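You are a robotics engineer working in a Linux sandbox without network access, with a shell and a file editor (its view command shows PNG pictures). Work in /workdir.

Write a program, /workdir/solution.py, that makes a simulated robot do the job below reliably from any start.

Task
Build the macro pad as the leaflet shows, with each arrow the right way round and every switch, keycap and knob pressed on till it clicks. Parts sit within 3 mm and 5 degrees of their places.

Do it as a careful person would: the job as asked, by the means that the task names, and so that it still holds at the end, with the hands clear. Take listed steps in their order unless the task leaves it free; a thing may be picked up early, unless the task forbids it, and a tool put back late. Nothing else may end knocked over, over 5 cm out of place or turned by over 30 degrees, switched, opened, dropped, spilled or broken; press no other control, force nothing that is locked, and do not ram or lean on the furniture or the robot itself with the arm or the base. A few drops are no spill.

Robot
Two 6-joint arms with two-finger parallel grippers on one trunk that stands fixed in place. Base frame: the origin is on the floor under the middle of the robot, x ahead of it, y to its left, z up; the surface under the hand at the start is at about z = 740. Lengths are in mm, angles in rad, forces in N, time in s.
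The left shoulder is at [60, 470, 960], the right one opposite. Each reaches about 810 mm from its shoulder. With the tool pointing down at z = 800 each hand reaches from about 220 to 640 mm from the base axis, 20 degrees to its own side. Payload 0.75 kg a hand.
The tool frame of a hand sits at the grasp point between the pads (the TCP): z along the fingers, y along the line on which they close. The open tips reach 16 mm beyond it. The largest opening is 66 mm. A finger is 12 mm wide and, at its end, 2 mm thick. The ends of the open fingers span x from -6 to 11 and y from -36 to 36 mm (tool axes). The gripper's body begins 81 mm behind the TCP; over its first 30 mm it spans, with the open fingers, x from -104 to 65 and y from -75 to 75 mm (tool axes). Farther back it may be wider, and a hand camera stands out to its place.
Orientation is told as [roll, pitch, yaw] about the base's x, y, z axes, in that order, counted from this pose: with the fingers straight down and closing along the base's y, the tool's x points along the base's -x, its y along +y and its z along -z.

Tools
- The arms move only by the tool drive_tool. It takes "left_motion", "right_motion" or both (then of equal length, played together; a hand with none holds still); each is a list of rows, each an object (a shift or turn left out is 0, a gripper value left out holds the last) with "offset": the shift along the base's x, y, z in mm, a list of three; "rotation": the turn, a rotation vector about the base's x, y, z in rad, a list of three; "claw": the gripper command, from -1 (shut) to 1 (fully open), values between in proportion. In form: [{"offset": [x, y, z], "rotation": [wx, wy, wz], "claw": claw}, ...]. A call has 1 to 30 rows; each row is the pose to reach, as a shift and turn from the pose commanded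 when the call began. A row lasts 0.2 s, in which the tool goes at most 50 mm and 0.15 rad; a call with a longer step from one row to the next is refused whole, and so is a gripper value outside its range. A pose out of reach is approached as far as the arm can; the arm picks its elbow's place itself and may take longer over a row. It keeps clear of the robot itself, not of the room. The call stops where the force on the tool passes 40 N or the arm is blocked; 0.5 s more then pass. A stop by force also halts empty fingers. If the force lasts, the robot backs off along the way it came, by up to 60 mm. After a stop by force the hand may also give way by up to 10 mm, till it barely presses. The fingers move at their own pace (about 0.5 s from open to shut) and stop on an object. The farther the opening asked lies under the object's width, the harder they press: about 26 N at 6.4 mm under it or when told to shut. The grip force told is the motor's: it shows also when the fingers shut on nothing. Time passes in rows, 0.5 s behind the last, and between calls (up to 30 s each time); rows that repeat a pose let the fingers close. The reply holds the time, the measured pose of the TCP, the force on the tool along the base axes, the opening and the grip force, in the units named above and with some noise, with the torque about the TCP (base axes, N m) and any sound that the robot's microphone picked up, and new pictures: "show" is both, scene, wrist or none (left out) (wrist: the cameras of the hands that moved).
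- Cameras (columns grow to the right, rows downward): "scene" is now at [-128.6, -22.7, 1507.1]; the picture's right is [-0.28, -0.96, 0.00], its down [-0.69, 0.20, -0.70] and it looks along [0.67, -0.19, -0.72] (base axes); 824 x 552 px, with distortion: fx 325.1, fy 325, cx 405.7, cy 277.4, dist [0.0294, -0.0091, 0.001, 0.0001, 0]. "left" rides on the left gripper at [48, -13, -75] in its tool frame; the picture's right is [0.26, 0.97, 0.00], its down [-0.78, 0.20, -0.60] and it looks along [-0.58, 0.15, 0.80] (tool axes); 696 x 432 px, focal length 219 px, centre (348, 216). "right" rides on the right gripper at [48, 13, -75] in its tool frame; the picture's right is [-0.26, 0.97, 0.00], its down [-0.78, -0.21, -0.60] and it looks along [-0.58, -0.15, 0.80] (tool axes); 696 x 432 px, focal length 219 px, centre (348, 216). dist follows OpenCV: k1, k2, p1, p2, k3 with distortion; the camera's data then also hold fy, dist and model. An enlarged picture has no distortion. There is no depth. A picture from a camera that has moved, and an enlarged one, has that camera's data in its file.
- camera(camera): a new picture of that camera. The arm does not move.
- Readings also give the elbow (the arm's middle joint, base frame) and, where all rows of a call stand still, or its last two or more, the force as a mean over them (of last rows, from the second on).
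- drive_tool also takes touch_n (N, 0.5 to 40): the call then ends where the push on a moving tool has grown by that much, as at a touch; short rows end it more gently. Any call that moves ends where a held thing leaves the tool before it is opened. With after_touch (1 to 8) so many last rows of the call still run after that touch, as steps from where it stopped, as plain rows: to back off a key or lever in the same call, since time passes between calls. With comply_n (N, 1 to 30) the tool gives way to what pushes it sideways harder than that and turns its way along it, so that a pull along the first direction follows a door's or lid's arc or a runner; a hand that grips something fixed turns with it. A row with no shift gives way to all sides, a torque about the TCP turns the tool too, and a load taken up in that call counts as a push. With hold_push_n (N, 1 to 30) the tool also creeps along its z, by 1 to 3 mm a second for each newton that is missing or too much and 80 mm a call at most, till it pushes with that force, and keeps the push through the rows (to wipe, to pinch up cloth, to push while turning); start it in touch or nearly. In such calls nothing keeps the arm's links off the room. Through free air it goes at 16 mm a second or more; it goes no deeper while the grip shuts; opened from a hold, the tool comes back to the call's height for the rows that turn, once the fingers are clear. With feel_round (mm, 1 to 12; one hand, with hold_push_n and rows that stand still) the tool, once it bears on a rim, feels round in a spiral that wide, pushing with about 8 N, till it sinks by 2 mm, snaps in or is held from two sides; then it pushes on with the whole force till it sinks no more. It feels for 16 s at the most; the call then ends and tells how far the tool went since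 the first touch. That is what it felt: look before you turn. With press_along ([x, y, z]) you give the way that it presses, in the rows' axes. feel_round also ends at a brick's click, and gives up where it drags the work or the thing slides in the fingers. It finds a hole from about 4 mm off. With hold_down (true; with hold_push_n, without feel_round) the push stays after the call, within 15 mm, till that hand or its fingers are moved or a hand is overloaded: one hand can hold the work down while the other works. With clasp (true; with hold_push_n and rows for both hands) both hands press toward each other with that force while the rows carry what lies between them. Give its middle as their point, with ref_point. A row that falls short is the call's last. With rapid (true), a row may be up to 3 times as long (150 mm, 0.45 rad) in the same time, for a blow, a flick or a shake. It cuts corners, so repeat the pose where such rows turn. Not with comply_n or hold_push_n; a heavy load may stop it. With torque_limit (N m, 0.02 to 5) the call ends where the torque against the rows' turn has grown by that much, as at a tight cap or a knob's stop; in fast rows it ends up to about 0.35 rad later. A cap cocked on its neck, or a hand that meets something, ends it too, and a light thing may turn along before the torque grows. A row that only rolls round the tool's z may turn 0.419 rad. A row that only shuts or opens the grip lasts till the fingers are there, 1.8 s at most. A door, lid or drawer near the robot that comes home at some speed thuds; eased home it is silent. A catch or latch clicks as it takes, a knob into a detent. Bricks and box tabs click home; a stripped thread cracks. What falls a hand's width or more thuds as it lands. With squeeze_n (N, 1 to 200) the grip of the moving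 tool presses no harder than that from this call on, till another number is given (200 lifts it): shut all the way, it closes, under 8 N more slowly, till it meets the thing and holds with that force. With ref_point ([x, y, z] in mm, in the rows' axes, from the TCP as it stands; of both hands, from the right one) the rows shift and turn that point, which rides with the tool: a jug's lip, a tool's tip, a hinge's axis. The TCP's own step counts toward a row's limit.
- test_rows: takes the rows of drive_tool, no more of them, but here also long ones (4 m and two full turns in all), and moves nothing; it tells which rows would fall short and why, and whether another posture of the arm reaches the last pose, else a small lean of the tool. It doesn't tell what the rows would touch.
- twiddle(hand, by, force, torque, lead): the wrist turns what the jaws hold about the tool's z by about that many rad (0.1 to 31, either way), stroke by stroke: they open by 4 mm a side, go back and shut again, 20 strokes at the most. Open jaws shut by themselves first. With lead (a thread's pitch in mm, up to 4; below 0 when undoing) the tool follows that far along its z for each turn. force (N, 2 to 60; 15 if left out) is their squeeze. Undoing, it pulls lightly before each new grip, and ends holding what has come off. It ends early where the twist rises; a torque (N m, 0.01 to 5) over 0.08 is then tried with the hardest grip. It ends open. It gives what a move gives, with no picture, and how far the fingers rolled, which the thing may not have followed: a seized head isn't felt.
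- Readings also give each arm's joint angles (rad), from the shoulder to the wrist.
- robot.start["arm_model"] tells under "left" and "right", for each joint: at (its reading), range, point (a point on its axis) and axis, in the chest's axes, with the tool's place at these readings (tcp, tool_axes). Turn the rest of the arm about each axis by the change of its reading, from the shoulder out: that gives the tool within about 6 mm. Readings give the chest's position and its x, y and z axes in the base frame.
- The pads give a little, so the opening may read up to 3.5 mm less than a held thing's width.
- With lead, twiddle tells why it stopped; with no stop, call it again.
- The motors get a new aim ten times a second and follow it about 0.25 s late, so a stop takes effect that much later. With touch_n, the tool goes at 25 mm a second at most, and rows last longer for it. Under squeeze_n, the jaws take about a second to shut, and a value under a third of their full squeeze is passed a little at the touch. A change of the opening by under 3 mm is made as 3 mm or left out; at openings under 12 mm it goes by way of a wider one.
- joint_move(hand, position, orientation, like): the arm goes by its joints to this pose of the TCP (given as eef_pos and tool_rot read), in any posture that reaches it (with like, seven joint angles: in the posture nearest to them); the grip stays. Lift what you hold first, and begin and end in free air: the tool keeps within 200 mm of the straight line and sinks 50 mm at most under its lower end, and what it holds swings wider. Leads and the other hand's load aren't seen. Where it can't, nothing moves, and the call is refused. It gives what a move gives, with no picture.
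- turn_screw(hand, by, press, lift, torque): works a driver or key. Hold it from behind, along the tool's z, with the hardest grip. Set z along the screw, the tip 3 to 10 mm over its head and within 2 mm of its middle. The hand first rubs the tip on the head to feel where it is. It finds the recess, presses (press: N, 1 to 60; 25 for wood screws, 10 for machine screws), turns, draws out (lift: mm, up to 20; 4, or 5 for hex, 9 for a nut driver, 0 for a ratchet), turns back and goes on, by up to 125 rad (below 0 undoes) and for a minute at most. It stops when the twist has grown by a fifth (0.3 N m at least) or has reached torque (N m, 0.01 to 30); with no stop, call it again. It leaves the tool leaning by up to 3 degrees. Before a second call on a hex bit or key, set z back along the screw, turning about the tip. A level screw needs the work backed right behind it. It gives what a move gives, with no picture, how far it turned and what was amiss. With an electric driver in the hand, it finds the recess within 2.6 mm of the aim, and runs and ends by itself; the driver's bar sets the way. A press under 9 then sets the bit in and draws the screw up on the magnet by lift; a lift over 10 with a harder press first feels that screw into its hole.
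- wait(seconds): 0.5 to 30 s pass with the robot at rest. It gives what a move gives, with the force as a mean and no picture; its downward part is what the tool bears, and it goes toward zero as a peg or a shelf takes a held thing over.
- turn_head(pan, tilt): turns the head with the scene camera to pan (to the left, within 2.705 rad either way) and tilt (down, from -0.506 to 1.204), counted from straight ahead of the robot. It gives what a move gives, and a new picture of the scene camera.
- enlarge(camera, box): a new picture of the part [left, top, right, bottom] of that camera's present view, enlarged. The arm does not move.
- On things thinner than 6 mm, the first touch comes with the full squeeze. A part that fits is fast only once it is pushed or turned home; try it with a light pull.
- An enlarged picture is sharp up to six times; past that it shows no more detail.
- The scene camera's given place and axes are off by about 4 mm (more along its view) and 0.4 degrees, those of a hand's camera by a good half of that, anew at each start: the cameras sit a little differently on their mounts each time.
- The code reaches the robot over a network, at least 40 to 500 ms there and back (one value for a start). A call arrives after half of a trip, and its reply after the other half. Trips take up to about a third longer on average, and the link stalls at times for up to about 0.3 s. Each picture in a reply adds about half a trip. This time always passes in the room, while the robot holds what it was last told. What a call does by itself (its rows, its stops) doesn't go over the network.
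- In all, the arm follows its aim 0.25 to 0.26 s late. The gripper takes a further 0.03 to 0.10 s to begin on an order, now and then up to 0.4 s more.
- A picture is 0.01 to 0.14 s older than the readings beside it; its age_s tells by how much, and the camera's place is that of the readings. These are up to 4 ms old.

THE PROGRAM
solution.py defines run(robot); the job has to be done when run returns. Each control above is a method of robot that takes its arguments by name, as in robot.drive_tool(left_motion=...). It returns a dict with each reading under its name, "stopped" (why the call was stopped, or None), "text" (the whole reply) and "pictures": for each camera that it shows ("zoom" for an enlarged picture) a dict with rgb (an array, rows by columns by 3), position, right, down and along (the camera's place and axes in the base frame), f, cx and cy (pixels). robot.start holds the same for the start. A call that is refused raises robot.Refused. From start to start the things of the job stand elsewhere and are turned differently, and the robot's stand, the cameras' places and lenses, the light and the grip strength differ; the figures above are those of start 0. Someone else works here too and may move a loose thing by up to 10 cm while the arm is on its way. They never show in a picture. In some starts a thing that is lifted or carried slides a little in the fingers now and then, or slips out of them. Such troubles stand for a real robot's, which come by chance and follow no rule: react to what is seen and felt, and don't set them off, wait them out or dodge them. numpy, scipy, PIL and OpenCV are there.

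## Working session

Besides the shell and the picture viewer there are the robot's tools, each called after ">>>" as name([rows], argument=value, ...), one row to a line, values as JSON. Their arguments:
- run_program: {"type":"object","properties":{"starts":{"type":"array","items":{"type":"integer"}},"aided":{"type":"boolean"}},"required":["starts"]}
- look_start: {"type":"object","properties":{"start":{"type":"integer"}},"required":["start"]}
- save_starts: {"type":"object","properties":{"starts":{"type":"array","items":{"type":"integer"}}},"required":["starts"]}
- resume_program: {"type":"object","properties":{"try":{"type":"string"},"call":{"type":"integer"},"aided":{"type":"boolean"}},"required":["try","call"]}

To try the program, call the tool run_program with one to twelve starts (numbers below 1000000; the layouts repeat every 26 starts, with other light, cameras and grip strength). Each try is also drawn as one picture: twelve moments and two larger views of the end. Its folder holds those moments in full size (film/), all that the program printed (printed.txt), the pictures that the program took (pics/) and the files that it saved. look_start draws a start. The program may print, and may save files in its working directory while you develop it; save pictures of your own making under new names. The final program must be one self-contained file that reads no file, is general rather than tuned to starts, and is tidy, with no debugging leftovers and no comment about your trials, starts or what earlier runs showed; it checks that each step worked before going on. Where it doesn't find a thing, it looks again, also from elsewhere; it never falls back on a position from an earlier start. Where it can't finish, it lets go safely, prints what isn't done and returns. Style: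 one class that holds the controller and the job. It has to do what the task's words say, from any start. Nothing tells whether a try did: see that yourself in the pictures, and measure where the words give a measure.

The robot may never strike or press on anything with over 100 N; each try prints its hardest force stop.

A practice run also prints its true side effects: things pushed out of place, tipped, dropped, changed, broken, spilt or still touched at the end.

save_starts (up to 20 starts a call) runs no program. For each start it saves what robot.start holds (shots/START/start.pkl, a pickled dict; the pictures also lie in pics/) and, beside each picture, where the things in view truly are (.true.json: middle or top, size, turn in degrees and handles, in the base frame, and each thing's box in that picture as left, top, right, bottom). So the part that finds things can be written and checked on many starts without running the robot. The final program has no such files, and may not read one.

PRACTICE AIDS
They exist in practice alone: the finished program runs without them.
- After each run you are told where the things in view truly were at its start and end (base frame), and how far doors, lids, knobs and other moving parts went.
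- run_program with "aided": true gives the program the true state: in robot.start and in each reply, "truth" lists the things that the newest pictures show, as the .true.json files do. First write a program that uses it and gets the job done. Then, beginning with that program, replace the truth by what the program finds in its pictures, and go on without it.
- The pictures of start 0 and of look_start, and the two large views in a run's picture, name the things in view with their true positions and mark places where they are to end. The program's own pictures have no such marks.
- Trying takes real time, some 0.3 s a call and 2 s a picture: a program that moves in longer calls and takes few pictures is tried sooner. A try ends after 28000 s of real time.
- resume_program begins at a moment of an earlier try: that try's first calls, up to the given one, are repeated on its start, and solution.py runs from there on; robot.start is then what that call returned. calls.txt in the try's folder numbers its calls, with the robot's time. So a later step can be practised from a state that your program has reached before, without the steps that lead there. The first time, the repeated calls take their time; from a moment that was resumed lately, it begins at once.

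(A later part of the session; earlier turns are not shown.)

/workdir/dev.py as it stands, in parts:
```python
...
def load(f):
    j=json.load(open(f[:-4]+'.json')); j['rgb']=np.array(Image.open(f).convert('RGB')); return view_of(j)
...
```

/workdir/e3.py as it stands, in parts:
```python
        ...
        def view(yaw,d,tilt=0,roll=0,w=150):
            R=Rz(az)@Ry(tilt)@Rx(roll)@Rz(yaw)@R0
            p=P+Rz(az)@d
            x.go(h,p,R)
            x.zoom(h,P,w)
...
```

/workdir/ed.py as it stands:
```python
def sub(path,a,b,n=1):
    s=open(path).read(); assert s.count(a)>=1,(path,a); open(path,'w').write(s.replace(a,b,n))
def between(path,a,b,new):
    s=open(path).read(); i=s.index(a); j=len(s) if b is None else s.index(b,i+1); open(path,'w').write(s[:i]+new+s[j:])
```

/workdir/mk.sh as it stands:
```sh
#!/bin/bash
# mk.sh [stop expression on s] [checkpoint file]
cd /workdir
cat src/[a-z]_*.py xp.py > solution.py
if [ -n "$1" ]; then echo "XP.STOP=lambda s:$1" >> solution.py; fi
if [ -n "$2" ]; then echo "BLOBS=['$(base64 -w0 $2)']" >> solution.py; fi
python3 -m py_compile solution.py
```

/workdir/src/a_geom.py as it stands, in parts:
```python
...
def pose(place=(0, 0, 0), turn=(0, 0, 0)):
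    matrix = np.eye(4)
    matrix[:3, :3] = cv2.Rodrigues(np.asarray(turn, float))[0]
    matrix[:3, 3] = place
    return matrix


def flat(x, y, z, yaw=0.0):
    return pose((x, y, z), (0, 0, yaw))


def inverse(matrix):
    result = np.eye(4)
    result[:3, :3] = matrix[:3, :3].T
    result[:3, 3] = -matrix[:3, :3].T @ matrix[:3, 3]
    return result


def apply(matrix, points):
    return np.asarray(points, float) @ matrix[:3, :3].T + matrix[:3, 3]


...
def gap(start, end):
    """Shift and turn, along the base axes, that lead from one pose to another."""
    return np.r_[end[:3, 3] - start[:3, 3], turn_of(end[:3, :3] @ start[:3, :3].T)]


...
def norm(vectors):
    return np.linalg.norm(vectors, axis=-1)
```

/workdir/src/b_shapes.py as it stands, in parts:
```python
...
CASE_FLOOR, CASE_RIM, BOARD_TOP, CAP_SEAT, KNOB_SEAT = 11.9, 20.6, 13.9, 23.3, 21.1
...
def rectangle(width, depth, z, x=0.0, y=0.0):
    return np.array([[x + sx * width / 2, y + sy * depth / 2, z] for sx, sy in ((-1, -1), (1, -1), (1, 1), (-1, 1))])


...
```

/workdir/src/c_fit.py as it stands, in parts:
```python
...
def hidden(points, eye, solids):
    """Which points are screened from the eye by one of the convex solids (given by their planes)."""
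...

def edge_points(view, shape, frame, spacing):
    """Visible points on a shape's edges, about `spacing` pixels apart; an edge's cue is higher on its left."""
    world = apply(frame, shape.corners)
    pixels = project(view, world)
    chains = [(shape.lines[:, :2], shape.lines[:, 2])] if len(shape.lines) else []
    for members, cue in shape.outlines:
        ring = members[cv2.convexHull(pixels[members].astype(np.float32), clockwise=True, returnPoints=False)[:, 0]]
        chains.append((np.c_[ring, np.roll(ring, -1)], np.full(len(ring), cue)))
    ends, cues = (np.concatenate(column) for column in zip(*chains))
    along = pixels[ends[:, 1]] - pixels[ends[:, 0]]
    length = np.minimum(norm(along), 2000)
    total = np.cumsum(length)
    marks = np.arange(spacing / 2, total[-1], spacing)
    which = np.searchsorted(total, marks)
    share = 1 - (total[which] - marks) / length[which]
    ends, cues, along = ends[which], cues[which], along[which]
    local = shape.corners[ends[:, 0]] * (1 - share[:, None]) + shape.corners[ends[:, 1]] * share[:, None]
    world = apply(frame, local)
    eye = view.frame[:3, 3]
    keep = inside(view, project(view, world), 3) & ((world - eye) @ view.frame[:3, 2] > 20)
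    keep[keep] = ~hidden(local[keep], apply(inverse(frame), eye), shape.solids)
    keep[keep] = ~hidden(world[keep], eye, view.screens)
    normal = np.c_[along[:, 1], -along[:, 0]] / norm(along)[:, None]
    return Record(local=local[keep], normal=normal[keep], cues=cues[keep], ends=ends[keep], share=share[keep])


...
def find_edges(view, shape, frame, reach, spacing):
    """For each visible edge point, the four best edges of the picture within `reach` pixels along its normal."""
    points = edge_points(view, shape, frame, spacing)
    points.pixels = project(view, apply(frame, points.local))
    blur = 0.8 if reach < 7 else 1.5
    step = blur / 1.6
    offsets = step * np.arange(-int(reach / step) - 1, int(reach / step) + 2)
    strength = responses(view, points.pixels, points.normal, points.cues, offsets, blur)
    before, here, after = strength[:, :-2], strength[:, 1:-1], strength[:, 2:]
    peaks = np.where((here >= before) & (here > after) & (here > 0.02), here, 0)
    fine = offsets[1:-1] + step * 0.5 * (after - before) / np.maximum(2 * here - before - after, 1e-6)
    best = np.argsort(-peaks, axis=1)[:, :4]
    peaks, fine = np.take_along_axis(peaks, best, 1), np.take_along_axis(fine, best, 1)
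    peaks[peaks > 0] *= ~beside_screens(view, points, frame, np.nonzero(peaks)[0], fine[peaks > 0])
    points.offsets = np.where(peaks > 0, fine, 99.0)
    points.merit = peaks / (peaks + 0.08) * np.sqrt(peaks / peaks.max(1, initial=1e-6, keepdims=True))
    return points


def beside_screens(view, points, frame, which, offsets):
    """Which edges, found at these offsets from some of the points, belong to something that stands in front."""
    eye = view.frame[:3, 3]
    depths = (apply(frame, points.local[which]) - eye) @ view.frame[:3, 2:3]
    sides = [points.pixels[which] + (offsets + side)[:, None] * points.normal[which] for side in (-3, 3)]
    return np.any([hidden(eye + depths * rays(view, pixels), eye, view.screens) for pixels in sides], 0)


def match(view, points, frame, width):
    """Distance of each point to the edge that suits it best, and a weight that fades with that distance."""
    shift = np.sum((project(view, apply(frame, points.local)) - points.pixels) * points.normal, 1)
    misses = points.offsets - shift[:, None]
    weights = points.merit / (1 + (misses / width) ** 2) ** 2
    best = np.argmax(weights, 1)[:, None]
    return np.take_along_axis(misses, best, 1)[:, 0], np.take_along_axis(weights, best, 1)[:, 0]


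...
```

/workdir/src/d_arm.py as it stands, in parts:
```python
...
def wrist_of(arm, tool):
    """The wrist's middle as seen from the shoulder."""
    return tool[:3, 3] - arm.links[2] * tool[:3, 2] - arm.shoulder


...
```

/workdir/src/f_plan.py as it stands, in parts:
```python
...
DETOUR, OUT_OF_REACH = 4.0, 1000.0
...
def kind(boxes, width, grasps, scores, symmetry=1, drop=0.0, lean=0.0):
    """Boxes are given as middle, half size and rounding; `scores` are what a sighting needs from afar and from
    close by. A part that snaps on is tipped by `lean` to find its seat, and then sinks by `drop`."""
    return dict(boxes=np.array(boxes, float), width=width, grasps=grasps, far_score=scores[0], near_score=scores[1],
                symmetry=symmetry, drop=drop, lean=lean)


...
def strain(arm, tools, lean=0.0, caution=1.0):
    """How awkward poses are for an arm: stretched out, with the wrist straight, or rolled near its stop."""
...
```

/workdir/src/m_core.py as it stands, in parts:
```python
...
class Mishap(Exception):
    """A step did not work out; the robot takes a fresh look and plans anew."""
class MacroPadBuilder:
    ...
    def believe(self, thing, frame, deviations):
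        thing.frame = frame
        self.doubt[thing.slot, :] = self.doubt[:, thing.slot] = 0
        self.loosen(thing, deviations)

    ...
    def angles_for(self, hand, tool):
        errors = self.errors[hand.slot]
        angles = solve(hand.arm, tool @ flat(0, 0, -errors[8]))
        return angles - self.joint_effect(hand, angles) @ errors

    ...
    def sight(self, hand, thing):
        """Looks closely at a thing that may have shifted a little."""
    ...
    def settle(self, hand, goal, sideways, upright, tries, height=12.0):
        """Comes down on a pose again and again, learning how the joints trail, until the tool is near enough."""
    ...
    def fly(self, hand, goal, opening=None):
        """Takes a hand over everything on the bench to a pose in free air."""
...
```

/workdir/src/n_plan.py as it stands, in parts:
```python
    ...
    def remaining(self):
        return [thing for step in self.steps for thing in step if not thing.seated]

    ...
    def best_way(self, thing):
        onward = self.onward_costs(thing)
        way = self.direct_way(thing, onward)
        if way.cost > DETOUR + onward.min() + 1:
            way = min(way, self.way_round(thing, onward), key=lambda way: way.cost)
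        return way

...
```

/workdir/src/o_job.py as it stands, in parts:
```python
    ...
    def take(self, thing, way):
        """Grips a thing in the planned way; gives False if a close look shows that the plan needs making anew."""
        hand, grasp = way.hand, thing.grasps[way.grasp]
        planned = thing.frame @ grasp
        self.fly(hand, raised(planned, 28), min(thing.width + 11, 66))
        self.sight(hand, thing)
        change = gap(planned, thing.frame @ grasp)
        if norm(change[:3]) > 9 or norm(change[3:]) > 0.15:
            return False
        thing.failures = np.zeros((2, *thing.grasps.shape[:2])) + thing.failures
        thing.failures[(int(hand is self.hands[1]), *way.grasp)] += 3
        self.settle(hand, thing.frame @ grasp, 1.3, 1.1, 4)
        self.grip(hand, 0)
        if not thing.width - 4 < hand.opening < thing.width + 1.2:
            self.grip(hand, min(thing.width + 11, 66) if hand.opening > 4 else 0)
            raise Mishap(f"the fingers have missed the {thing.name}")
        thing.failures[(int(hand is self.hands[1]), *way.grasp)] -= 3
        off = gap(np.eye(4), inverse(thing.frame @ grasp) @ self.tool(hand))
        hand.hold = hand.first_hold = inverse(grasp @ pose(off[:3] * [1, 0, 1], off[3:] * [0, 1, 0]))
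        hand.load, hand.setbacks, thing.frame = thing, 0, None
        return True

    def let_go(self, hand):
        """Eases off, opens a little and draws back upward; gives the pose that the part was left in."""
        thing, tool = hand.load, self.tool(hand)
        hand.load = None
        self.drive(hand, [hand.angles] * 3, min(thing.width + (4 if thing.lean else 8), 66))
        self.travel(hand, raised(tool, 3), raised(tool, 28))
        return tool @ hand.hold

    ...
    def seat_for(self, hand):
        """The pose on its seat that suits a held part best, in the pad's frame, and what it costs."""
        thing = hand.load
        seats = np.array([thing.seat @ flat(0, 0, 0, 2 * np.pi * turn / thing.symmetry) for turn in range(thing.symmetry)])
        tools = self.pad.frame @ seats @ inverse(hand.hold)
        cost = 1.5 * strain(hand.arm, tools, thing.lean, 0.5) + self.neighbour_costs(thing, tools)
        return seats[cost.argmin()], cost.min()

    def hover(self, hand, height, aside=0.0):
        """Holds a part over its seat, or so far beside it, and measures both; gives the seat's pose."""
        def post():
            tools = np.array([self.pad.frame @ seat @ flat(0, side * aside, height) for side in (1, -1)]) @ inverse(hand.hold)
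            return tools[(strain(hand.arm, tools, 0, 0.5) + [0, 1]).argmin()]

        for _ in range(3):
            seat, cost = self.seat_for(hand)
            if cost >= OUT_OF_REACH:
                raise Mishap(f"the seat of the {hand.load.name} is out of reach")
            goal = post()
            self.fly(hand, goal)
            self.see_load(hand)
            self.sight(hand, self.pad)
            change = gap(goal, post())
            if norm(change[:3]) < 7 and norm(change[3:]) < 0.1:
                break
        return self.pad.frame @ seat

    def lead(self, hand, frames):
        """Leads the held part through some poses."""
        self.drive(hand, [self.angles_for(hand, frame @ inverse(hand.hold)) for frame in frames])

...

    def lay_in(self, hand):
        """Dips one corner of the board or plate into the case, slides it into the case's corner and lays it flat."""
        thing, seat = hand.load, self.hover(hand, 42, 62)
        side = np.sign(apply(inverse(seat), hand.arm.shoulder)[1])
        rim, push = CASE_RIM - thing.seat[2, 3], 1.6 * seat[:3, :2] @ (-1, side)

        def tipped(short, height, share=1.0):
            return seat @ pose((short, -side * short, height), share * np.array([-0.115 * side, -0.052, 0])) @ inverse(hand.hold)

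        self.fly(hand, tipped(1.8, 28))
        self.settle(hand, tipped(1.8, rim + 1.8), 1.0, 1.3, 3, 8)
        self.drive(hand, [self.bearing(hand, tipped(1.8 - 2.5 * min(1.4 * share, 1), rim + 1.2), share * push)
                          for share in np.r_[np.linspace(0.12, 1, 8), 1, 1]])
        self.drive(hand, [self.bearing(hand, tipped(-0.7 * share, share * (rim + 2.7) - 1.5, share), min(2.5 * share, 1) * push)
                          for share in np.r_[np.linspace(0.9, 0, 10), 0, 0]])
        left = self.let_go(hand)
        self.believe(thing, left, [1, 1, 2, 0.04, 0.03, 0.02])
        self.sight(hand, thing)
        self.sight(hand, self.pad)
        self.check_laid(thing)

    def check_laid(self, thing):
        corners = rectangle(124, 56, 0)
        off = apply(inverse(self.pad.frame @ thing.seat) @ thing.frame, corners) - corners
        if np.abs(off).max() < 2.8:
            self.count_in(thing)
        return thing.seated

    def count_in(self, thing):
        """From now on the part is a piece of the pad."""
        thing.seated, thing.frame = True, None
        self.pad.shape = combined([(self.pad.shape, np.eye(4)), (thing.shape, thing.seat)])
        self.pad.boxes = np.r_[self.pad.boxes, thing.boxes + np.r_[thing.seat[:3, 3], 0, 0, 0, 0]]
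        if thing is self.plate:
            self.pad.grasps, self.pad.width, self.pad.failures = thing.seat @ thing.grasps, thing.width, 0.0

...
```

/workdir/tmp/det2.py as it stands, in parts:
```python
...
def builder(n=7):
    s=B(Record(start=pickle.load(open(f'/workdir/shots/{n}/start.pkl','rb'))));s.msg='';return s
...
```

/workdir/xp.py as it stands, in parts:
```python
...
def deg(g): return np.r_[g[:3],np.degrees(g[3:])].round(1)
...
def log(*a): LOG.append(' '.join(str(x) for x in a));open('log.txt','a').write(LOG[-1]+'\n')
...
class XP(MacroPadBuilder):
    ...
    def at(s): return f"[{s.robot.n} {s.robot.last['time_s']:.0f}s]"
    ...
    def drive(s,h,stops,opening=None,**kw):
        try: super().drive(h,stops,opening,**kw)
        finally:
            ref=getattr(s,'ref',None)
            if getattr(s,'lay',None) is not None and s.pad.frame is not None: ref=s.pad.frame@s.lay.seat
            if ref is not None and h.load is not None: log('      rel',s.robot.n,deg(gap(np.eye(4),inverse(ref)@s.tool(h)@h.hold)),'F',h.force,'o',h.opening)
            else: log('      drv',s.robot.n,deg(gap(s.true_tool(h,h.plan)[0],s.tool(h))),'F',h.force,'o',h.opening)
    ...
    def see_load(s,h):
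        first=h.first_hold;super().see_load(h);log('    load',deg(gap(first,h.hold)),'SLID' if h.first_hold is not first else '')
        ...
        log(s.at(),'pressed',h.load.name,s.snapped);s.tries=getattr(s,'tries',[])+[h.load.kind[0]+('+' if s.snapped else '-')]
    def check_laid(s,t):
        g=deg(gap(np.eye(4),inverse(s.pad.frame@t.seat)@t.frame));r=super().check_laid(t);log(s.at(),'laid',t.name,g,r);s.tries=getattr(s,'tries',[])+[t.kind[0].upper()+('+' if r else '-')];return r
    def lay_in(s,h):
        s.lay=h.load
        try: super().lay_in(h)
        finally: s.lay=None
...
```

```bash
cd /workdir && grep -n 'take\|station' runs/034_start4/log.txt | head -3; sed -n '33,38p' runs/034_start4/calls.txt | cut -c1-400; python3 - <<'E'
import sys;sys.path.insert(0,'tmp')
from det2 import *
s=builder(4);s.__dict__.update(pickle.load(open(sorted(glob.glob('runs/034_start4/ck_*'))[0],'rb')))
print(sorted(glob.glob('runs/034_start4/ck_*'))[:3])
w=s.best_way(s.board);h=w.hand;g=s.board.grasps[w.grasp];print(h.name,w.grasp,w.cost)
for y in (-62,0,62):
    T=s.pad.frame@s.board.seat@flat(0,y,42)@g;print(y,strain(h.arm,T[None],0,.5),norm(wrist_of(h.arm,T)),s.angles_for(h,T))
print(h.arm.limits)
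E
```

```text
33:[26 62s] take board left 20 0.45 cost 3.4 at [324. 160. 751.] 77 tilt 16 stop None
68:[52 122s] take board left 14 -0.45 cost 3.3 at [342. 224. 740.] -177 tilt 0 stop None
101:[77 170s] station 51.0 stay [98.7] pad [523.  35.] -120 cpu 3
33 84.4 s drive_tool
34 84.9 s enlarge
35 85.8 s enlarge
36 90.0 s drive_tool
37 91.8 s drive_tool
38 93.0 s joint_move
['runs/034_start4/ck_0026.ck', 'runs/034_start4/ck_0052.ck', 'runs/034_start4/ck_0077.ck']
left (np.int64(20), np.int64(8)) 3.3807616258173123
-62 [1.129] 482.24626351708906 [0.795 0.654 1.486 0.255 0.58  2.726]
0 [1.142] 541.362498730994 [0.76  0.845 1.116 0.24  0.761 2.725]
62 [1000.] 601.0601063024709 [0.731 1.192 0.43  0.215 1.102 2.754]
[[-3.054  3.054]
 [-1.815  1.222]
 [ 0.035  3.107]
 [-3.054  3.054]
 [-1.833  2.199]
 [-3.054  3.054]]
```

```bash
cd /workdir && cat > /tmp/e4.py <<'E'
import sys;sys.path.insert(0,'/workdir')
from ed import *
sub('src/c_fit.py','''    keep[keep] = ~hidden(world[keep], eye, view.screens)
    normal = np.c_[along[:, 1], -along[:, 0]] / norm(along)[:, None]
''','''    normal = np.c_[along[:, 1], -along[:, 0]] / norm(along)[:, None]
    keep[keep] = ~beside_screens(view, world[keep], normal[keep], 0.0)
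''')
between('src/c_fit.py','def beside_screens','def match(','')
sub('src/c_fit.py','''def edge_points(''','''def beside_screens(view, points, normals, offsets):
    """Which edges, at so many pixels along the normals from some points, touch something that stands in front."""
    eye = view.frame[:3, 3]
    per_pixel = normals @ view.frame[:3, :2].T * ((points - eye) @ view.frame[:3, 2:3]) / view.f
    return np.any([hidden(points + (offsets + side) * per_pixel, eye, view.screens) for side in (-2.5, 2.5)], 0)


def edge_points(''')
sub('src/c_fit.py','''    peaks[peaks > 0] *= ~beside_screens(view, points, frame, np.nonzero(peaks)[0], fine[peaks > 0])
''','''    which = np.nonzero(peaks)[0]
    peaks[peaks > 0] *= ~beside_screens(view, apply(frame, points.local[which]), points.normal[which], fine[peaks > 0, None])
''')
between('src/o_job.py','    def hover(','    def lead(','''    def hover(self, hand, height, aside=0.0):
        """Holds a part over its seat, or so far beside it, and measures both; gives the seat's pose."""
        for _ in range(3):
            seat, cost = self.seat_for(hand)
            if cost >= OUT_OF_REACH:
                raise Mishap(f"the seat of the {hand.load.name} is out of reach")
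            posts = np.array([seat @ flat(0, side * aside, height) for side in (1, -1, 0)])
            post = posts[np.argmin(strain(hand.arm, self.pad.frame @ posts @ inverse(hand.hold), 0, 0.5) + (0, 1, 30))]
            goal = self.pad.frame @ post @ inverse(hand.hold)
            self.fly(hand, goal)
            self.see_load(hand)
            self.sight(hand, self.pad)
            change = gap(goal, self.pad.frame @ post @ inverse(hand.hold))
            if norm(change[:3]) < 9 and norm(change[3:]) < 0.1:
                break
        return self.pad.frame @ seat

''')
between('src/o_job.py','    def lay_in(','    def count_in(','''    def lay_in(self, hand):
        """Lowers the board into the case; the plate, which has less play, is led into a corner of the case first."""
        def tipped(short, height, share):
            share *= thing is self.plate
            turn = share * np.array([-0.115 * side, -0.052, 0])
            return seat @ pose((share * short, -share * side * short, height), turn) @ inverse(hand.hold)

        thing, seat = hand.load, self.hover(hand, 42, 62)
        side, rim = np.sign(apply(inverse(seat), hand.arm.shoulder)[1]), CASE_RIM - thing.seat[2, 3]
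        self.fly(hand, tipped(1.6, 24, 1))
        self.see_load(hand)
        self.settle(hand, tipped(1.6, rim + 1.6, 1), 0.9, 1.3, 3, 8)
        way = [tipped(short, rim + 0.3, 1) for short in (1.6, 0.9, 0.2, -0.5, -1.2, -1.2, -1.2)]
        way += [tipped(-1.2, share * (rim + 1.8) - 1.5, share) for share in np.r_[np.linspace(0.9, 0, 10), 0, 0]]
        self.drive(hand, [self.angles_for(hand, tool) for tool in way])
        self.believe(thing, self.let_go(hand), [1, 1, 2, 0.04, 0.03, 0.02])
        self.sight(hand, thing)
        self.check_laid(hand, thing)

    def check_laid(self, hand, thing):
        """Counts the board or the plate in if a close look shows all its corners at their places."""
        def offset():
            return np.abs(apply(inverse(self.pad.frame @ thing.seat) @ thing.frame, corners) - corners).max()

        corners = rectangle(124, 56, 0)
        if thing is self.remaining()[0] and not thing.lean and self.pad.frame is not None and offset() < 9:
            self.sight(hand, self.pad)
            if offset() < 2.8:
                self.count_in(thing)
        return thing.seated

''')
sub('src/o_job.py','''        if norm(change[:3]) > 9 or norm(change[3:]) > 0.15:
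''','''        if self.check_laid(hand, thing) or norm(change[:3]) > 9 or norm(change[3:]) > 0.15:
''')
between('xp.py','    def check_laid','    def lay_in','''    def check_laid(s,h,t):
        if t.lean or t is s.pad: return super().check_laid(h,t)
        f=t.frame;r=super().check_laid(h,t);g=deg(gap(np.eye(4),inverse(s.pad.frame@t.seat)@f))
        if norm(g[:3])<20: log(s.at(),'laid',t.name,g,r);s.tries=getattr(s,'tries',[])+[t.kind[0].upper()+('+' if r else '-')]
        return r
''')
E
python3 /tmp/e4.py; python3 tmp/det2.py 032_start4,135 034_start3,11 | cut -c1-250;  ./mk.sh "s.robot.last['time_s']>1300"
```

```text
_start4 135 4s  pla:82,31 cas:51,18 swi:56 red:74,31 ora:70 yel:58,27 gre:63,24 blu:65,35 pur:62 gol:69,30 sil:54,25 MISSING [] (array([408.,   3.]), -49) [([406.0, -1.0], -49.0)]
_start3 11 5s  pla:84,34 boa:70,48 cas:48 swi: red:79,32 ora:73 yel:68,28 gre:75,24 blu:77,34 pur:77 gol:71,20 sil:52,44 MISSING ['switch', 'switch', 'switch', 'switch'] (array([462., -46.]), 3) [([451.0, -55.0], 2.0)]
```

>>> run_program(starts=[0,1,2,6,7,8,9,11], aided=true)

```text
start 0: the program ran to its end; ended at 736 s after 379 calls; force stops 1, the hardest at 40 N; side effects: none; picture: runs/035_start0/film.png
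truly, at the start (base frame, mm): macro pad case middle [520.0, -60.0, 750.0], turned -145.0 degrees; keypad circuit board middle [389.0, -315.0, 749.0], turned 157.0 degrees; switch plate middle [338.0, -146.0, 756.0], turned -78.0 degrees; key switch middle [338.0, 86.0, 748.0], turned -123.0 degrees; red keycap middle [602.0, -211.0, 746.0], turned -87.0 degrees; key switch middle [377.0, 59.0, 748.0], turned -100.0 degrees; orange keycap middle [559.0, -158.0, 746.0], turned 74.0 degrees; key switch middle [462.0, 75.0, 748.0], turned -88.0 degrees; yellow keycap middle [500.0, -217.0, 746.0], turned 22.0 degrees; key switch middle [405.0, -47.0, 748.0], turned -119.0 degrees; green keycap middle [425.0, -188.0, 746.0], turned -156.0 degrees; key switch middle [509.0, 85.0, 748.0], turned -72.0 degrees; blue keycap middle [451.0, -297.0, 746.0], turned 90.0 degrees; key switch middle [424.0, 68.0, 748.0], turned -70.0 degrees; purple keycap middle [382.0, -262.0, 746.0], turned 100.0 degrees; gold knob middle [563.0, 117.0, 748.0], turned 20.0 degrees
truly, at the end (base frame, mm): macro pad case middle [451.0, -114.0, 750.0], turned -172.0 degrees; keypad circuit board middle [451.0, -117.0, 761.0], turned -172.0 degrees; switch plate middle [452.0, -116.0, 756.0], turned -172.0 degrees; key switch middle [445.0, -104.0, 762.0], turned -82.0 degrees; red keycap middle [499.0, -124.0, 769.0], turned -83.0 degrees; key switch middle [495.0, -97.0, 762.0], turned -172.0 degrees; orange keycap middle [474.0, -127.0, 769.0], turned -172.0 degrees; key switch middle [499.0, -124.0, 762.0], turned -172.0 degrees; yellow keycap middle [449.0, -131.0, 769.0], turned 7.0 degrees; key switch middle [470.0, -101.0, 762.0], turned -172.0 degrees; green keycap middle [495.0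, -97.0, 769.0], turned -172.0 degrees; key switch middle [474.0, -127.0, 762.0], turned -172.0 degrees; blue keycap middle [470.0, -101.0, 769.0], turned -172.0 degrees; key switch middle [449.0, -131.0, 762.0], turned -82.0 degrees; purple keycap middle [445.0, -104.0, 769.0], turned -172.0 degrees; gold knob middle [413.0, -136.0, 769.0], turned -134.0 degrees
Trouble: stopped in row 2 (right hand): the force on the tool passed its limit at 40 N (the readings are from after the stop); the commanded pose is now the measured one
B+P+s+s+s+s+s+s+c+c+c+c+c+c+k+k+ real 934

start 1: the program ran to its end; ended at 814 s after 486 calls; force stops 0; side effects: pad key0 is still touched; pad key2 is still touched; picture: runs/035_start1/film.png
truly, at the start (base frame, mm): macro pad case middle [466.0, 1.0, 750.0], turned -103.0 degrees; keypad circuit board middle [450.0, 195.0, 764.0], turned 175.0 degrees; switch plate middle [310.0, -56.0, 756.0], turned -80.0 degrees; red keycap middle [595.0, -95.0, 746.0], turned -78.0 degrees; key switch middle [398.0, 169.0, 748.0], turned -102.0 degrees; orange keycap middle [439.0, -133.0, 746.0], turned 65.0 degrees; yellow keycap middle [534.0, -134.0, 746.0], turned -127.0 degrees; key switch middle [447.0, 159.0, 748.0], turned -102.0 degrees; green keycap middle [482.0, -155.0, 746.0], turned 82.0 degrees; blue keycap middle [430.0, -197.0, 746.0], turned -130.0 degrees; key switch middle [496.0, 148.0, 748.0], turned -102.0 degrees; purple keycap middle [468.0, -238.0, 746.0], turned 141.0 degrees; gold knob middle [552.0, 70.0, 748.0], turned 70.0 degrees; silver knob middle [555.0, -88.0, 748.0], turned -60.0 degrees; board rest middle [330.0, 85.0, 747.0], turned -90.0 degrees; scorched fan middle [335.0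, 320.0, 750.0], turned -90.0 degrees
truly, at the end (base frame, mm): macro pad case middle [407.0, -16.0, 750.0], turned -60.0 degrees; keypad circuit board middle [243.0, -459.0, 1002.0], turned -91.0 degrees; switch plate middle [243.0, -459.0, 997.0], turned -91.0 degrees; key switch middle [256.0, -463.0, 1000.0], turned 89.0 degrees; red keycap middle [259.0, -413.0, 1007.0], turned -92.0 degrees; key switch middle [231.0, -413.0, 1006.0], turned 179.0 degrees; orange keycap middle [258.0, -438.0, 1007.0], turned -91.0 degrees; yellow keycap middle [258.0, -463.0, 1007.0], turned 179.0 degrees; key switch middle [257.0, -438.0, 1000.0], turned 179.0 degrees; green keycap middle [482.0, -155.0, 745.0], turned 82.0 degrees; blue keycap middle [232.0, -438.0, 1013.0], turned -92.0 degrees; key switch middle [257.0, -413.0, 1000.0], turned 178.0 degrees; purple keycap middle [232.0, -463.0, 1012.0], turned -91.0 degrees; gold knob middle [552.0, 70.0, 748.0], turned 70.0 degrees; silver knob middle [555.0, -88.0, 748.0], turned -60.0 degrees; fan shroud middle [343.0, 510.0, 758.0], turned -90.0 degrees
Trouble: the switch is not where it was
Trouble: the green is not where it was
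Trouble: a part is not to be seen
Trouble: a part is not to be seen
Trouble: a part is not to be seen
Trouble: a part is not to be seen
Trouble: a part is not to be seen
Trouble: a part is not to be seen
Trouble: a part is not to be seen
Trouble: a part is not to be seen
Trouble: a part is not to be seen
Trouble: a part is not to be seen
Not built in: green, gold, silver
B+P+s+s-s+s+s+s+s-s-s-s-s+c+c+c-c+c+c+ real 1338

start 2: the program ran to its end; ended at 788 s after 357 calls; force stops 0; side effects: none; picture: runs/035_start2/film.png
truly, at the start (base frame, mm): macro pad case middle [535.0, 80.0, 750.0], turned -145.0 degrees; keypad circuit board middle [349.0, 139.0, 760.0], turned 133.0 degrees; switch plate middle [299.0, -68.0, 756.0], turned -94.0 degrees; key switch middle [407.0, 239.0, 748.0], turned -100.0 degrees; red keycap middle [568.0, -48.0, 746.0], turned -71.0 degrees; key switch middle [403.0, 147.0, 748.0], turned -104.0 degrees; orange keycap middle [396.0, 18.0, 746.0], turned -6.0 degrees; key switch middle [471.0, 220.0, 748.0], turned -97.0 degrees; yellow keycap middle [423.0, -195.0, 746.0], turned 60.0 degrees; key switch middle [458.0, 187.0, 748.0], turned -83.0 degrees; green keycap middle [479.0, -155.0, 746.0], turned 178.0 degrees; key switch middle [572.0, 242.0, 748.0], turned -61.0 degrees; blue keycap middle [571.0, -101.0, 746.0], turned -7.0 degrees; key switch middle [533.0, 229.0, 748.0], turned -100.0 degrees; purple keycap middle [466.0, -53.0, 746.0], turned -58.0 degrees; gold knob middle [586.0, 200.0, 748.0], turned -165.0 degrees
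truly, at the end (base frame, mm): macro pad case middle [373.0, 12.0, 750.0], turned -61.0 degrees; keypad circuit board middle [375.0, 13.0, 761.0], turned -61.0 degrees; switch plate middle [375.0, 13.0, 756.0], turned -61.0 degrees; key switch middle [353.0, 24.0, 762.0], turned -151.0 degrees; red keycap middle [364.0, 59.0, 769.0], turned -61.0 degrees; key switch middle [365.0, 3.0, 762.0], turned -150.0 degrees; orange keycap middle [376.0, 38.0, 769.0], turned -60.0 degrees; key switch middle [341.0, 46.0, 762.0], turned -151.0 degrees; yellow keycap middle [389.0, 16.0, 769.0], turned 118.0 degrees; key switch middle [376.0, 38.0, 762.0], turned -151.0 degrees; green keycap middle [341.0, 46.0, 769.0], turned -61.0 degrees; key switch middle [364.0, 59.0, 762.0], turned -61.0 degrees; blue keycap middle [353.0, 24.0, 769.0], turned -62.0 degrees; key switch middle [389.0, 16.0, 762.0], turned -150.0 degrees; purple keycap middle [365.0, 3.0, 769.0], turned -61.0 degrees; gold knob middle [406.0, -16.0, 769.0], turned -164.0 degrees
Trouble: the board is not where it was
B+P+s+s+s+s+s+s+c+c+c+c+c+c+k+k+ real 972

start 6: the program crashed; ended at 1000 s after 490 calls; force stops 11, the hardest at 62 N; side effects: none; picture: runs/035_start6/film.png
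truly, at the start (base frame, mm): macro pad case middle [474.0, 110.0, 750.0], turned 139.0 degrees; keypad circuit board middle [333.0, 302.0, 761.0], turned -162.0 degrees; switch plate middle [337.0, -58.0, 756.0], turned -90.0 degrees; red keycap middle [528.0, -36.0, 746.0], turned 158.0 degrees; key switch middle [392.0, 219.0, 748.0], turned -61.0 degrees; orange keycap middle [472.0, -25.0, 746.0], turned -103.0 degrees; key switch middle [401.0, 329.0, 748.0], turned -61.0 degrees; yellow keycap middle [586.0, -42.0, 746.0], turned -135.0 degrees; key switch middle [467.0, 213.0, 748.0], turned -108.0 degrees; green keycap middle [342.0, 34.0, 746.0], turned -69.0 degrees; key switch middle [585.0, 195.0, 748.0], turned -109.0 degrees; blue keycap middle [472.0, -64.0, 746.0], turned 86.0 degrees; key switch middle [584.0, 156.0, 748.0], turned -82.0 degrees; purple keycap middle [419.0, -103.0, 746.0], turned -77.0 degrees; gold knob middle [474.0, 306.0, 748.0], turned 146.0 degrees; silver knob middle [655.0, -104.0, 748.0], turned -54.0 degrees
truly, at the end (base frame, mm): macro pad case middle [353.0, 37.0, 750.0], turned 14.0 degrees; keypad circuit board middle [352.0, 40.0, 761.0], turned 14.0 degrees; switch plate middle [352.0, 39.0, 756.0], turned 14.0 degrees; red keycap middle [304.0, 42.0, 769.0], turned 103.0 degrees; key switch middle [328.0, 48.0, 762.0], turned -166.0 degrees; orange keycap middle [328.0, 48.0, 769.0], turned 14.0 degrees; key switch middle [335.0, 22.0, 762.0], turned -166.0 degrees; yellow keycap middle [352.0, 54.0, 769.0], turned -166.0 degrees; key switch middle [359.0, 28.0, 762.0], turned -167.0 degrees; green keycap middle [310.0, 16.0, 769.0], turned 14.0 degrees; blue keycap middle [335.0, 22.0, 769.0], turned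 13.0 degrees; purple keycap middle [359.0, 28.0, 769.0], turned 15.0 degrees; gold knob middle [387.0, 62.0, 769.0], turned 149.0 degrees; silver knob middle [655.0, -104.0, 748.0], turned -54.0 degrees; blue plug middle [441.0, -218.0, 748.0], turned 90.0 degrees; red plug middle [393.0, -218.0, 748.0], turned 90.0 degrees
ts limit at 42 N (the readings are from after the stop); the commanded pose is now the measured one
Trouble: the silver is not where it was
Trouble: stopped in row 3 (right hand): the force on the tool passed its limit at 40 N (the readings are from after the stop); the commanded pose is now the measured one
Trouble: stopped in row 4 (right hand): the force on the tool passed its limit at 62 N (the readings are from after the stop); the commanded pose is now the measured one
Trouble: stopped in row 4 (right hand): the force on the tool passed its limit at 42 N (the readings are from after the stop); the commanded pose is now the measured one
Trouble: stopped in row 4 (right hand): the force on the tool passed its limit at 46 N (the readings are from after the stop); the commanded pose is now the measured one
Trouble: stopped in row 4 (right hand): the force on the tool passed its limit at 50 N (the readings are from after the stop); the commanded pose is now the measured one
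Trouble: stopped in row 3 (right hand): the force on the tool passed its limit at 53 N (the readings are from after the stop); the commanded pose is now the measured one
Trouble: stopped in row 4 (right hand): the force on the tool passed its limit at 47 N (the readings are from after the stop); the commanded pose is now the measured one
Trouble: stopped in row 4 (right hand): the force on the tool passed its limit at 40 N (the readings are from after the stop); the commanded pose is now the measured one
Traceback (most recent call last):
  File "solution.py", line 1755, in run
    try: s.run()
         ~~~~~^^
  File "solution.py", line 1663, in run
    self.park(hand)
    ~~~~~~~~~^^^^^^
  File "solution.py", line 1225, in park
    self.drive(hand, self.way_across(hand, goal) + [self.angles_for(hand, goal)])
    ~~~~~~~~~~^^^^^^^^^^^^^^^^^^^^^^^^^^^^^^^^^^^^^^^^^^^^^^^^^^^^^^^^^^^^^^^^^^^
  File "solution.py", line 1711, in drive
    try: super().drive(h,stops,opening,**kw)
         ~~~~~~~~~~~~~^^^^^^^^^^^^^^^^^^^^^^
  File "solution.py", line 1165, in drive
    raise Mishap(reply["stopped"])
<run_path>.Mishap: stopped in row 3 (right hand): the force on the tool passed its limit at 40 N (the readings are from after the stop); the commanded pose is now the measured one

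start 7: the program ran to its end; ended at 936 s after 445 calls; force stops 2, the hardest at 40 N; side effects: none; picture: runs/035_start7/film.png
truly, at the start (base frame, mm): macro pad case middle [470.0, 109.0, 750.0], turned 170.0 degrees; keypad circuit board middle [338.0, 306.0, 749.0], turned 147.0 degrees; switch plate middle [328.0, 60.0, 756.0], turned -87.0 degrees; key switch middle [462.0, 190.0, 748.0], turned -84.0 degrees; red keycap middle [521.0, -12.0, 746.0], turned -81.0 degrees; key switch middle [382.0, 211.0, 748.0], turned -127.0 degrees; orange keycap middle [471.0, -13.0, 746.0], turned -30.0 degrees; key switch middle [438.0, 283.0, 748.0], turned -110.0 degrees; yellow keycap middle [415.0, -25.0, 746.0], turned -67.0 degrees; key switch middle [579.0, 239.0, 748.0], turned -78.0 degrees; green keycap middle [459.0, 29.0, 746.0], turned 129.0 degrees; key switch middle [488.0, 275.0, 748.0], turned -121.0 degrees; blue keycap middle [512.0, -97.0, 746.0], turned -91.0 degrees; key switch middle [478.0, 237.0, 748.0], turned -80.0 degrees; purple keycap middle [366.0, -108.0, 746.0], turned 160.0 degrees; gold knob middle [567.0, 296.0, 748.0], turned -112.0 degrees
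truly, at the end (base frame, mm): macro pad case middle [439.0, 123.0, 750.0], turned -162.0 degrees; keypad circuit board middle [440.0, 121.0, 761.0], turned -162.0 degrees; switch plate middle [440.0, 121.0, 756.0], turned -162.0 degrees; key switch middle [440.0, 107.0, 762.0], turned -73.0 degrees; red keycap middle [488.0, 122.0, 769.0], turned 19.0 degrees; key switch middle [480.0, 148.0, 762.0], turned -162.0 degrees; orange keycap middle [464.0, 115.0, 769.0], turned -162.0 degrees; key switch middle [456.0, 141.0, 762.0], turned -162.0 degrees; yellow keycap middle [440.0, 107.0, 769.0], turned 18.0 degrees; key switch middle [464.0, 115.0, 762.0], turned -162.0 degrees; green keycap middle [480.0, 148.0, 769.0], turned -161.0 degrees; key switch middle [432.0, 133.0, 762.0], turned -163.0 degrees; blue keycap middle [456.0, 141.0, 769.0], turned -162.0 degrees; key switch middle [488.0, 122.0, 762.0], turned -163.0 degrees; purple keycap middle [432.0, 133.0, 769.0], turned -162.0 degrees; gold knob middle [406.0, 97.0, 769.0], turned -117.0 degrees
Trouble: stopped in row 2 (left hand): the force on the tool passed its limit at 40 N (the readings are from after the stop); the commanded pose is now the measured one
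Trouble: stopped in row 2 (left hand): the force on the tool passed its limit at 40 N (the readings are from after the stop); the commanded pose is now the measured one
Trouble: the silver is not where it was
B+P+s+s+s+s+s+s+c+c+c+c+c+c+k-k-k+k-k-k+ real 1250

start 8: the program ran to its end; ended at 941 s after 441 calls; force stops 0; side effects: none; picture: runs/035_start8/film.png
truly, at the start (base frame, mm): macro pad case middle [509.0, 13.0, 750.0], turned -56.0 degrees; keypad circuit board middle [336.0, 199.0, 760.0], turned 179.0 degrees; switch plate middle [318.0, -128.0, 756.0], turned -112.0 degrees; key switch middle [321.0, 185.0, 748.0], turned -49.0 degrees; red keycap middle [623.0, -69.0, 746.0], turned 158.0 degrees; key switch middle [367.0, 14.0, 748.0], turned -67.0 degrees; orange keycap middle [456.0, -107.0, 746.0], turned 65.0 degrees; key switch middle [394.0, 55.0, 748.0], turned -68.0 degrees; yellow keycap middle [468.0, -159.0, 746.0], turned -23.0 degrees; key switch middle [445.0, 137.0, 748.0], turned -58.0 degrees; green keycap middle [418.0, -151.0, 746.0], turned -120.0 degrees; key switch middle [428.0, 180.0, 748.0], turned -57.0 degrees; blue keycap middle [525.0, -96.0, 746.0], turned 48.0 degrees; key switch middle [610.0, 25.0, 748.0], turned -58.0 degrees; purple keycap middle [412.0, -245.0, 746.0], turned 139.0 degrees; gold knob middle [600.0, 147.0, 748.0], turned 149.0 degrees
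truly, at the end (base frame, mm): macro pad case middle [386.0, -8.0, 750.0], turned 50.0 degrees; keypad circuit board middle [384.0, -7.0, 761.0], turned 50.0 degrees; switch plate middle [384.0, -6.0, 756.0], turned 50.0 degrees; key switch middle [380.0, -31.0, 762.0], turned -130.0 degrees; red keycap middle [343.0, -33.0, 769.0], turned -130.0 degrees; key switch middle [396.0, -12.0, 762.0], turned -130.0 degrees; orange keycap middle [360.0, -14.0, 769.0], turned 49.0 degrees; key switch middle [343.0, -33.0, 762.0], turned -131.0 degrees; yellow keycap middle [376.0, 5.0, 769.0], turned -41.0 degrees; key switch middle [376.0, 5.0, 762.0], turned -40.0 degrees; green keycap middle [364.0, -50.0, 769.0], turned 50.0 degrees; key switch middle [364.0, -50.0, 762.0], turned -130.0 degrees; blue keycap middle [380.0, -31.0, 769.0], turned 49.0 degrees; key switch middle [360.0, -14.0, 762.0], turned -130.0 degrees; purple keycap middle [396.0, -12.0, 769.0], turned 49.0 degrees; gold knob middle [399.0, 33.0, 769.0], turned 178.0 degrees
Trouble: the green is not where it was
B-B-B+P-P-P+s-s+s+s+s-s+s+s+c+c+c+c+c+c+k+k+ real 1189

start 9: the program ran to its end; ended at 1144 s after 681 calls; force stops 1, the hardest at 40 N; side effects: none; picture: runs/035_start9/film.png
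truly, at the start (base frame, mm): macro pad case middle [521.0, -11.0, 750.0], turned 76.0 degrees; keypad circuit board middle [366.0, 130.0, 762.0], turned -26.0 degrees; switch plate middle [330.0, -85.0, 756.0], turned -90.0 degrees; red keycap middle [418.0, -52.0, 746.0], turned -71.0 degrees; key switch middle [378.0, 92.0, 748.0], turned -93.0 degrees; orange keycap middle [477.0, -134.0, 746.0], turned -162.0 degrees; key switch middle [430.0, 142.0, 748.0], turned -92.0 degrees; yellow keycap middle [476.0, -222.0, 746.0], turned 152.0 degrees; key switch middle [428.0, 92.0, 748.0], turned -92.0 degrees; green keycap middle [384.0, 34.0, 746.0], turned 142.0 degrees; key switch middle [596.0, 184.0, 748.0], turned -97.0 degrees; blue keycap middle [523.0, -164.0, 746.0], turned -73.0 degrees; key switch middle [541.0, 151.0, 748.0], turned -55.0 degrees; purple keycap middle [322.0, -200.0, 746.0], turned -121.0 degrees; gold knob middle [586.0, 107.0, 748.0], turned 170.0 degrees; silver knob middle [626.0, -147.0, 748.0], turned -97.0 degrees
truly, at the end (base frame, mm): macro pad case middle [417.0, -6.0, 750.0], turned 104.0 degrees; keypad circuit board middle [414.0, -7.0, 761.0], turned 104.0 degrees; switch plate middle [415.0, -7.0, 756.0], turned 104.0 degrees; key switch middle [400.0, -6.0, 762.0], turned -77.0 degrees; red keycap middle [412.0, -55.0, 769.0], turned -76.0 degrees; key switch middle [406.0, -31.0, 762.0], turned -77.0 degrees; orange keycap middle [479.0, -133.0, 749.0], turned 21.0 degrees; key switch middle [438.0, -49.0, 762.0], turned 14.0 degrees; yellow keycap middle [400.0, -6.0, 769.0], turned -167.0 degrees; key switch middle [427.0, 0.0, 762.0], turned -77.0 degrees; green keycap middle [438.0, -49.0, 769.0], turned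 103.0 degrees; key switch middle [412.0, -55.0, 762.0], turned -166.0 degrees; blue keycap middle [433.0, -24.0, 769.0], turned 104.0 degrees; key switch middle [433.0, -24.0, 762.0], turned -76.0 degrees; purple keycap middle [427.0, 0.0, 769.0], turned 103.0 degrees; gold knob middle [586.0, 107.0, 748.0], turned 170.0 degrees
Trouble: the board is not where it was
Trouble: the switch does not snap on
Trouble: the switch does not snap on
Trouble: stopped in row 3 (left hand): the force on the tool passed its limit at 40 N (the readings are from after the stop); the commanded pose is now the measured one
Trouble: the seat of the switch is out of reach
Trouble: the fingers have missed the orange
Trouble: a part is not to be seen
Trouble: a part is not to be seen
Trouble: a part is not to be seen
Trouble: a part is not to be seen
Trouble: a part is not to be seen
Trouble: a part is not to be seen
Not built in: orange, gold, silver
B-B-B+P+s-s+s+s-s-s-s-s-s-s-s-s-s-s+s-s+s-s-s-s+s+c+c+c+c+c+ real 1823

start 11: the program ran to its end; ended at 934 s after 449 calls; force stops 2, the hardest at 40 N; side effects: none; picture: runs/035_start11/film.png
truly, at the start (base frame, mm): macro pad case middle [507.0, 66.0, 750.0], turned 62.0 degrees; keypad circuit board middle [350.0, 201.0, 764.0], turned 8.0 degrees; switch plate middle [333.0, -49.0, 756.0], turned -73.0 degrees; key switch middle [406.0, 241.0, 748.0], turned -100.0 degrees; red keycap middle [578.0, -55.0, 746.0], turned 49.0 degrees; orange keycap middle [413.0, 5.0, 746.0], turned 155.0 degrees; key switch middle [567.0, 233.0, 748.0], turned -127.0 degrees; yellow keycap middle [620.0, -40.0, 746.0], turned -83.0 degrees; key switch middle [398.0, 131.0, 748.0], turned -85.0 degrees; green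 keycap middle [332.0, 56.0, 746.0], turned -123.0 degrees; key switch middle [480.0, 232.0, 748.0], turned -114.0 degrees; blue keycap middle [443.0, -41.0, 746.0], turned -61.0 degrees; key switch middle [469.0, 281.0, 748.0], turned -72.0 degrees; purple keycap middle [428.0, -141.0, 746.0], turned -64.0 degrees; gold knob middle [625.0, 136.0, 748.0], turned 77.0 degrees; silver knob middle [569.0, -120.0, 748.0], turned -111.0 degrees
truly, at the end (base frame, mm): macro pad case middle [500.0, 165.0, 750.0], turned 16.0 degrees; keypad circuit board middle [499.0, 167.0, 761.0], turned 16.0 degrees; switch plate middle [499.0, 167.0, 756.0], turned 16.0 degrees; key switch middle [458.0, 142.0, 762.0], turned -164.0 degrees; red keycap middle [451.0, 168.0, 769.0], turned 106.0 degrees; key switch middle [482.0, 149.0, 762.0], turned -164.0 degrees; orange keycap middle [475.0, 175.0, 769.0], turned 16.0 degrees; key switch middle [499.0, 181.0, 762.0], turned 105.0 degrees; yellow keycap middle [499.0, 181.0, 769.0], turned 105.0 degrees; key switch middle [451.0, 168.0, 762.0], turned -74.0 degrees; green keycap middle [458.0, 142.0, 769.0], turned 16.0 degrees; key switch middle [506.0, 155.0, 762.0], turned -164.0 degrees; blue keycap middle [482.0, 149.0, 769.0], turned 16.0 degrees; key switch middle [475.0, 175.0, 762.0], turned -164.0 degrees; purple keycap middle [506.0, 155.0, 769.0], turned 16.0 degrees; gold knob middle [534.0, 191.0, 769.0], turned 1.0 degrees
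Trouble: the hand does not get to its place
Trouble: stopped in row 12 (right hand): the force on the tool passed its limit at 40 N (the readings are from after the stop); the commanded pose is now the measured one
Trouble: stopped in row 12 (right hand): the force on the tool passed its limit at 40 N (the readings are from after the stop); the commanded pose is now the measured one
Trouble: the silver is not where it was
B+P+s+s+s+s+s+s+c+c+c+c+c+c+k+k+ real 1214
```

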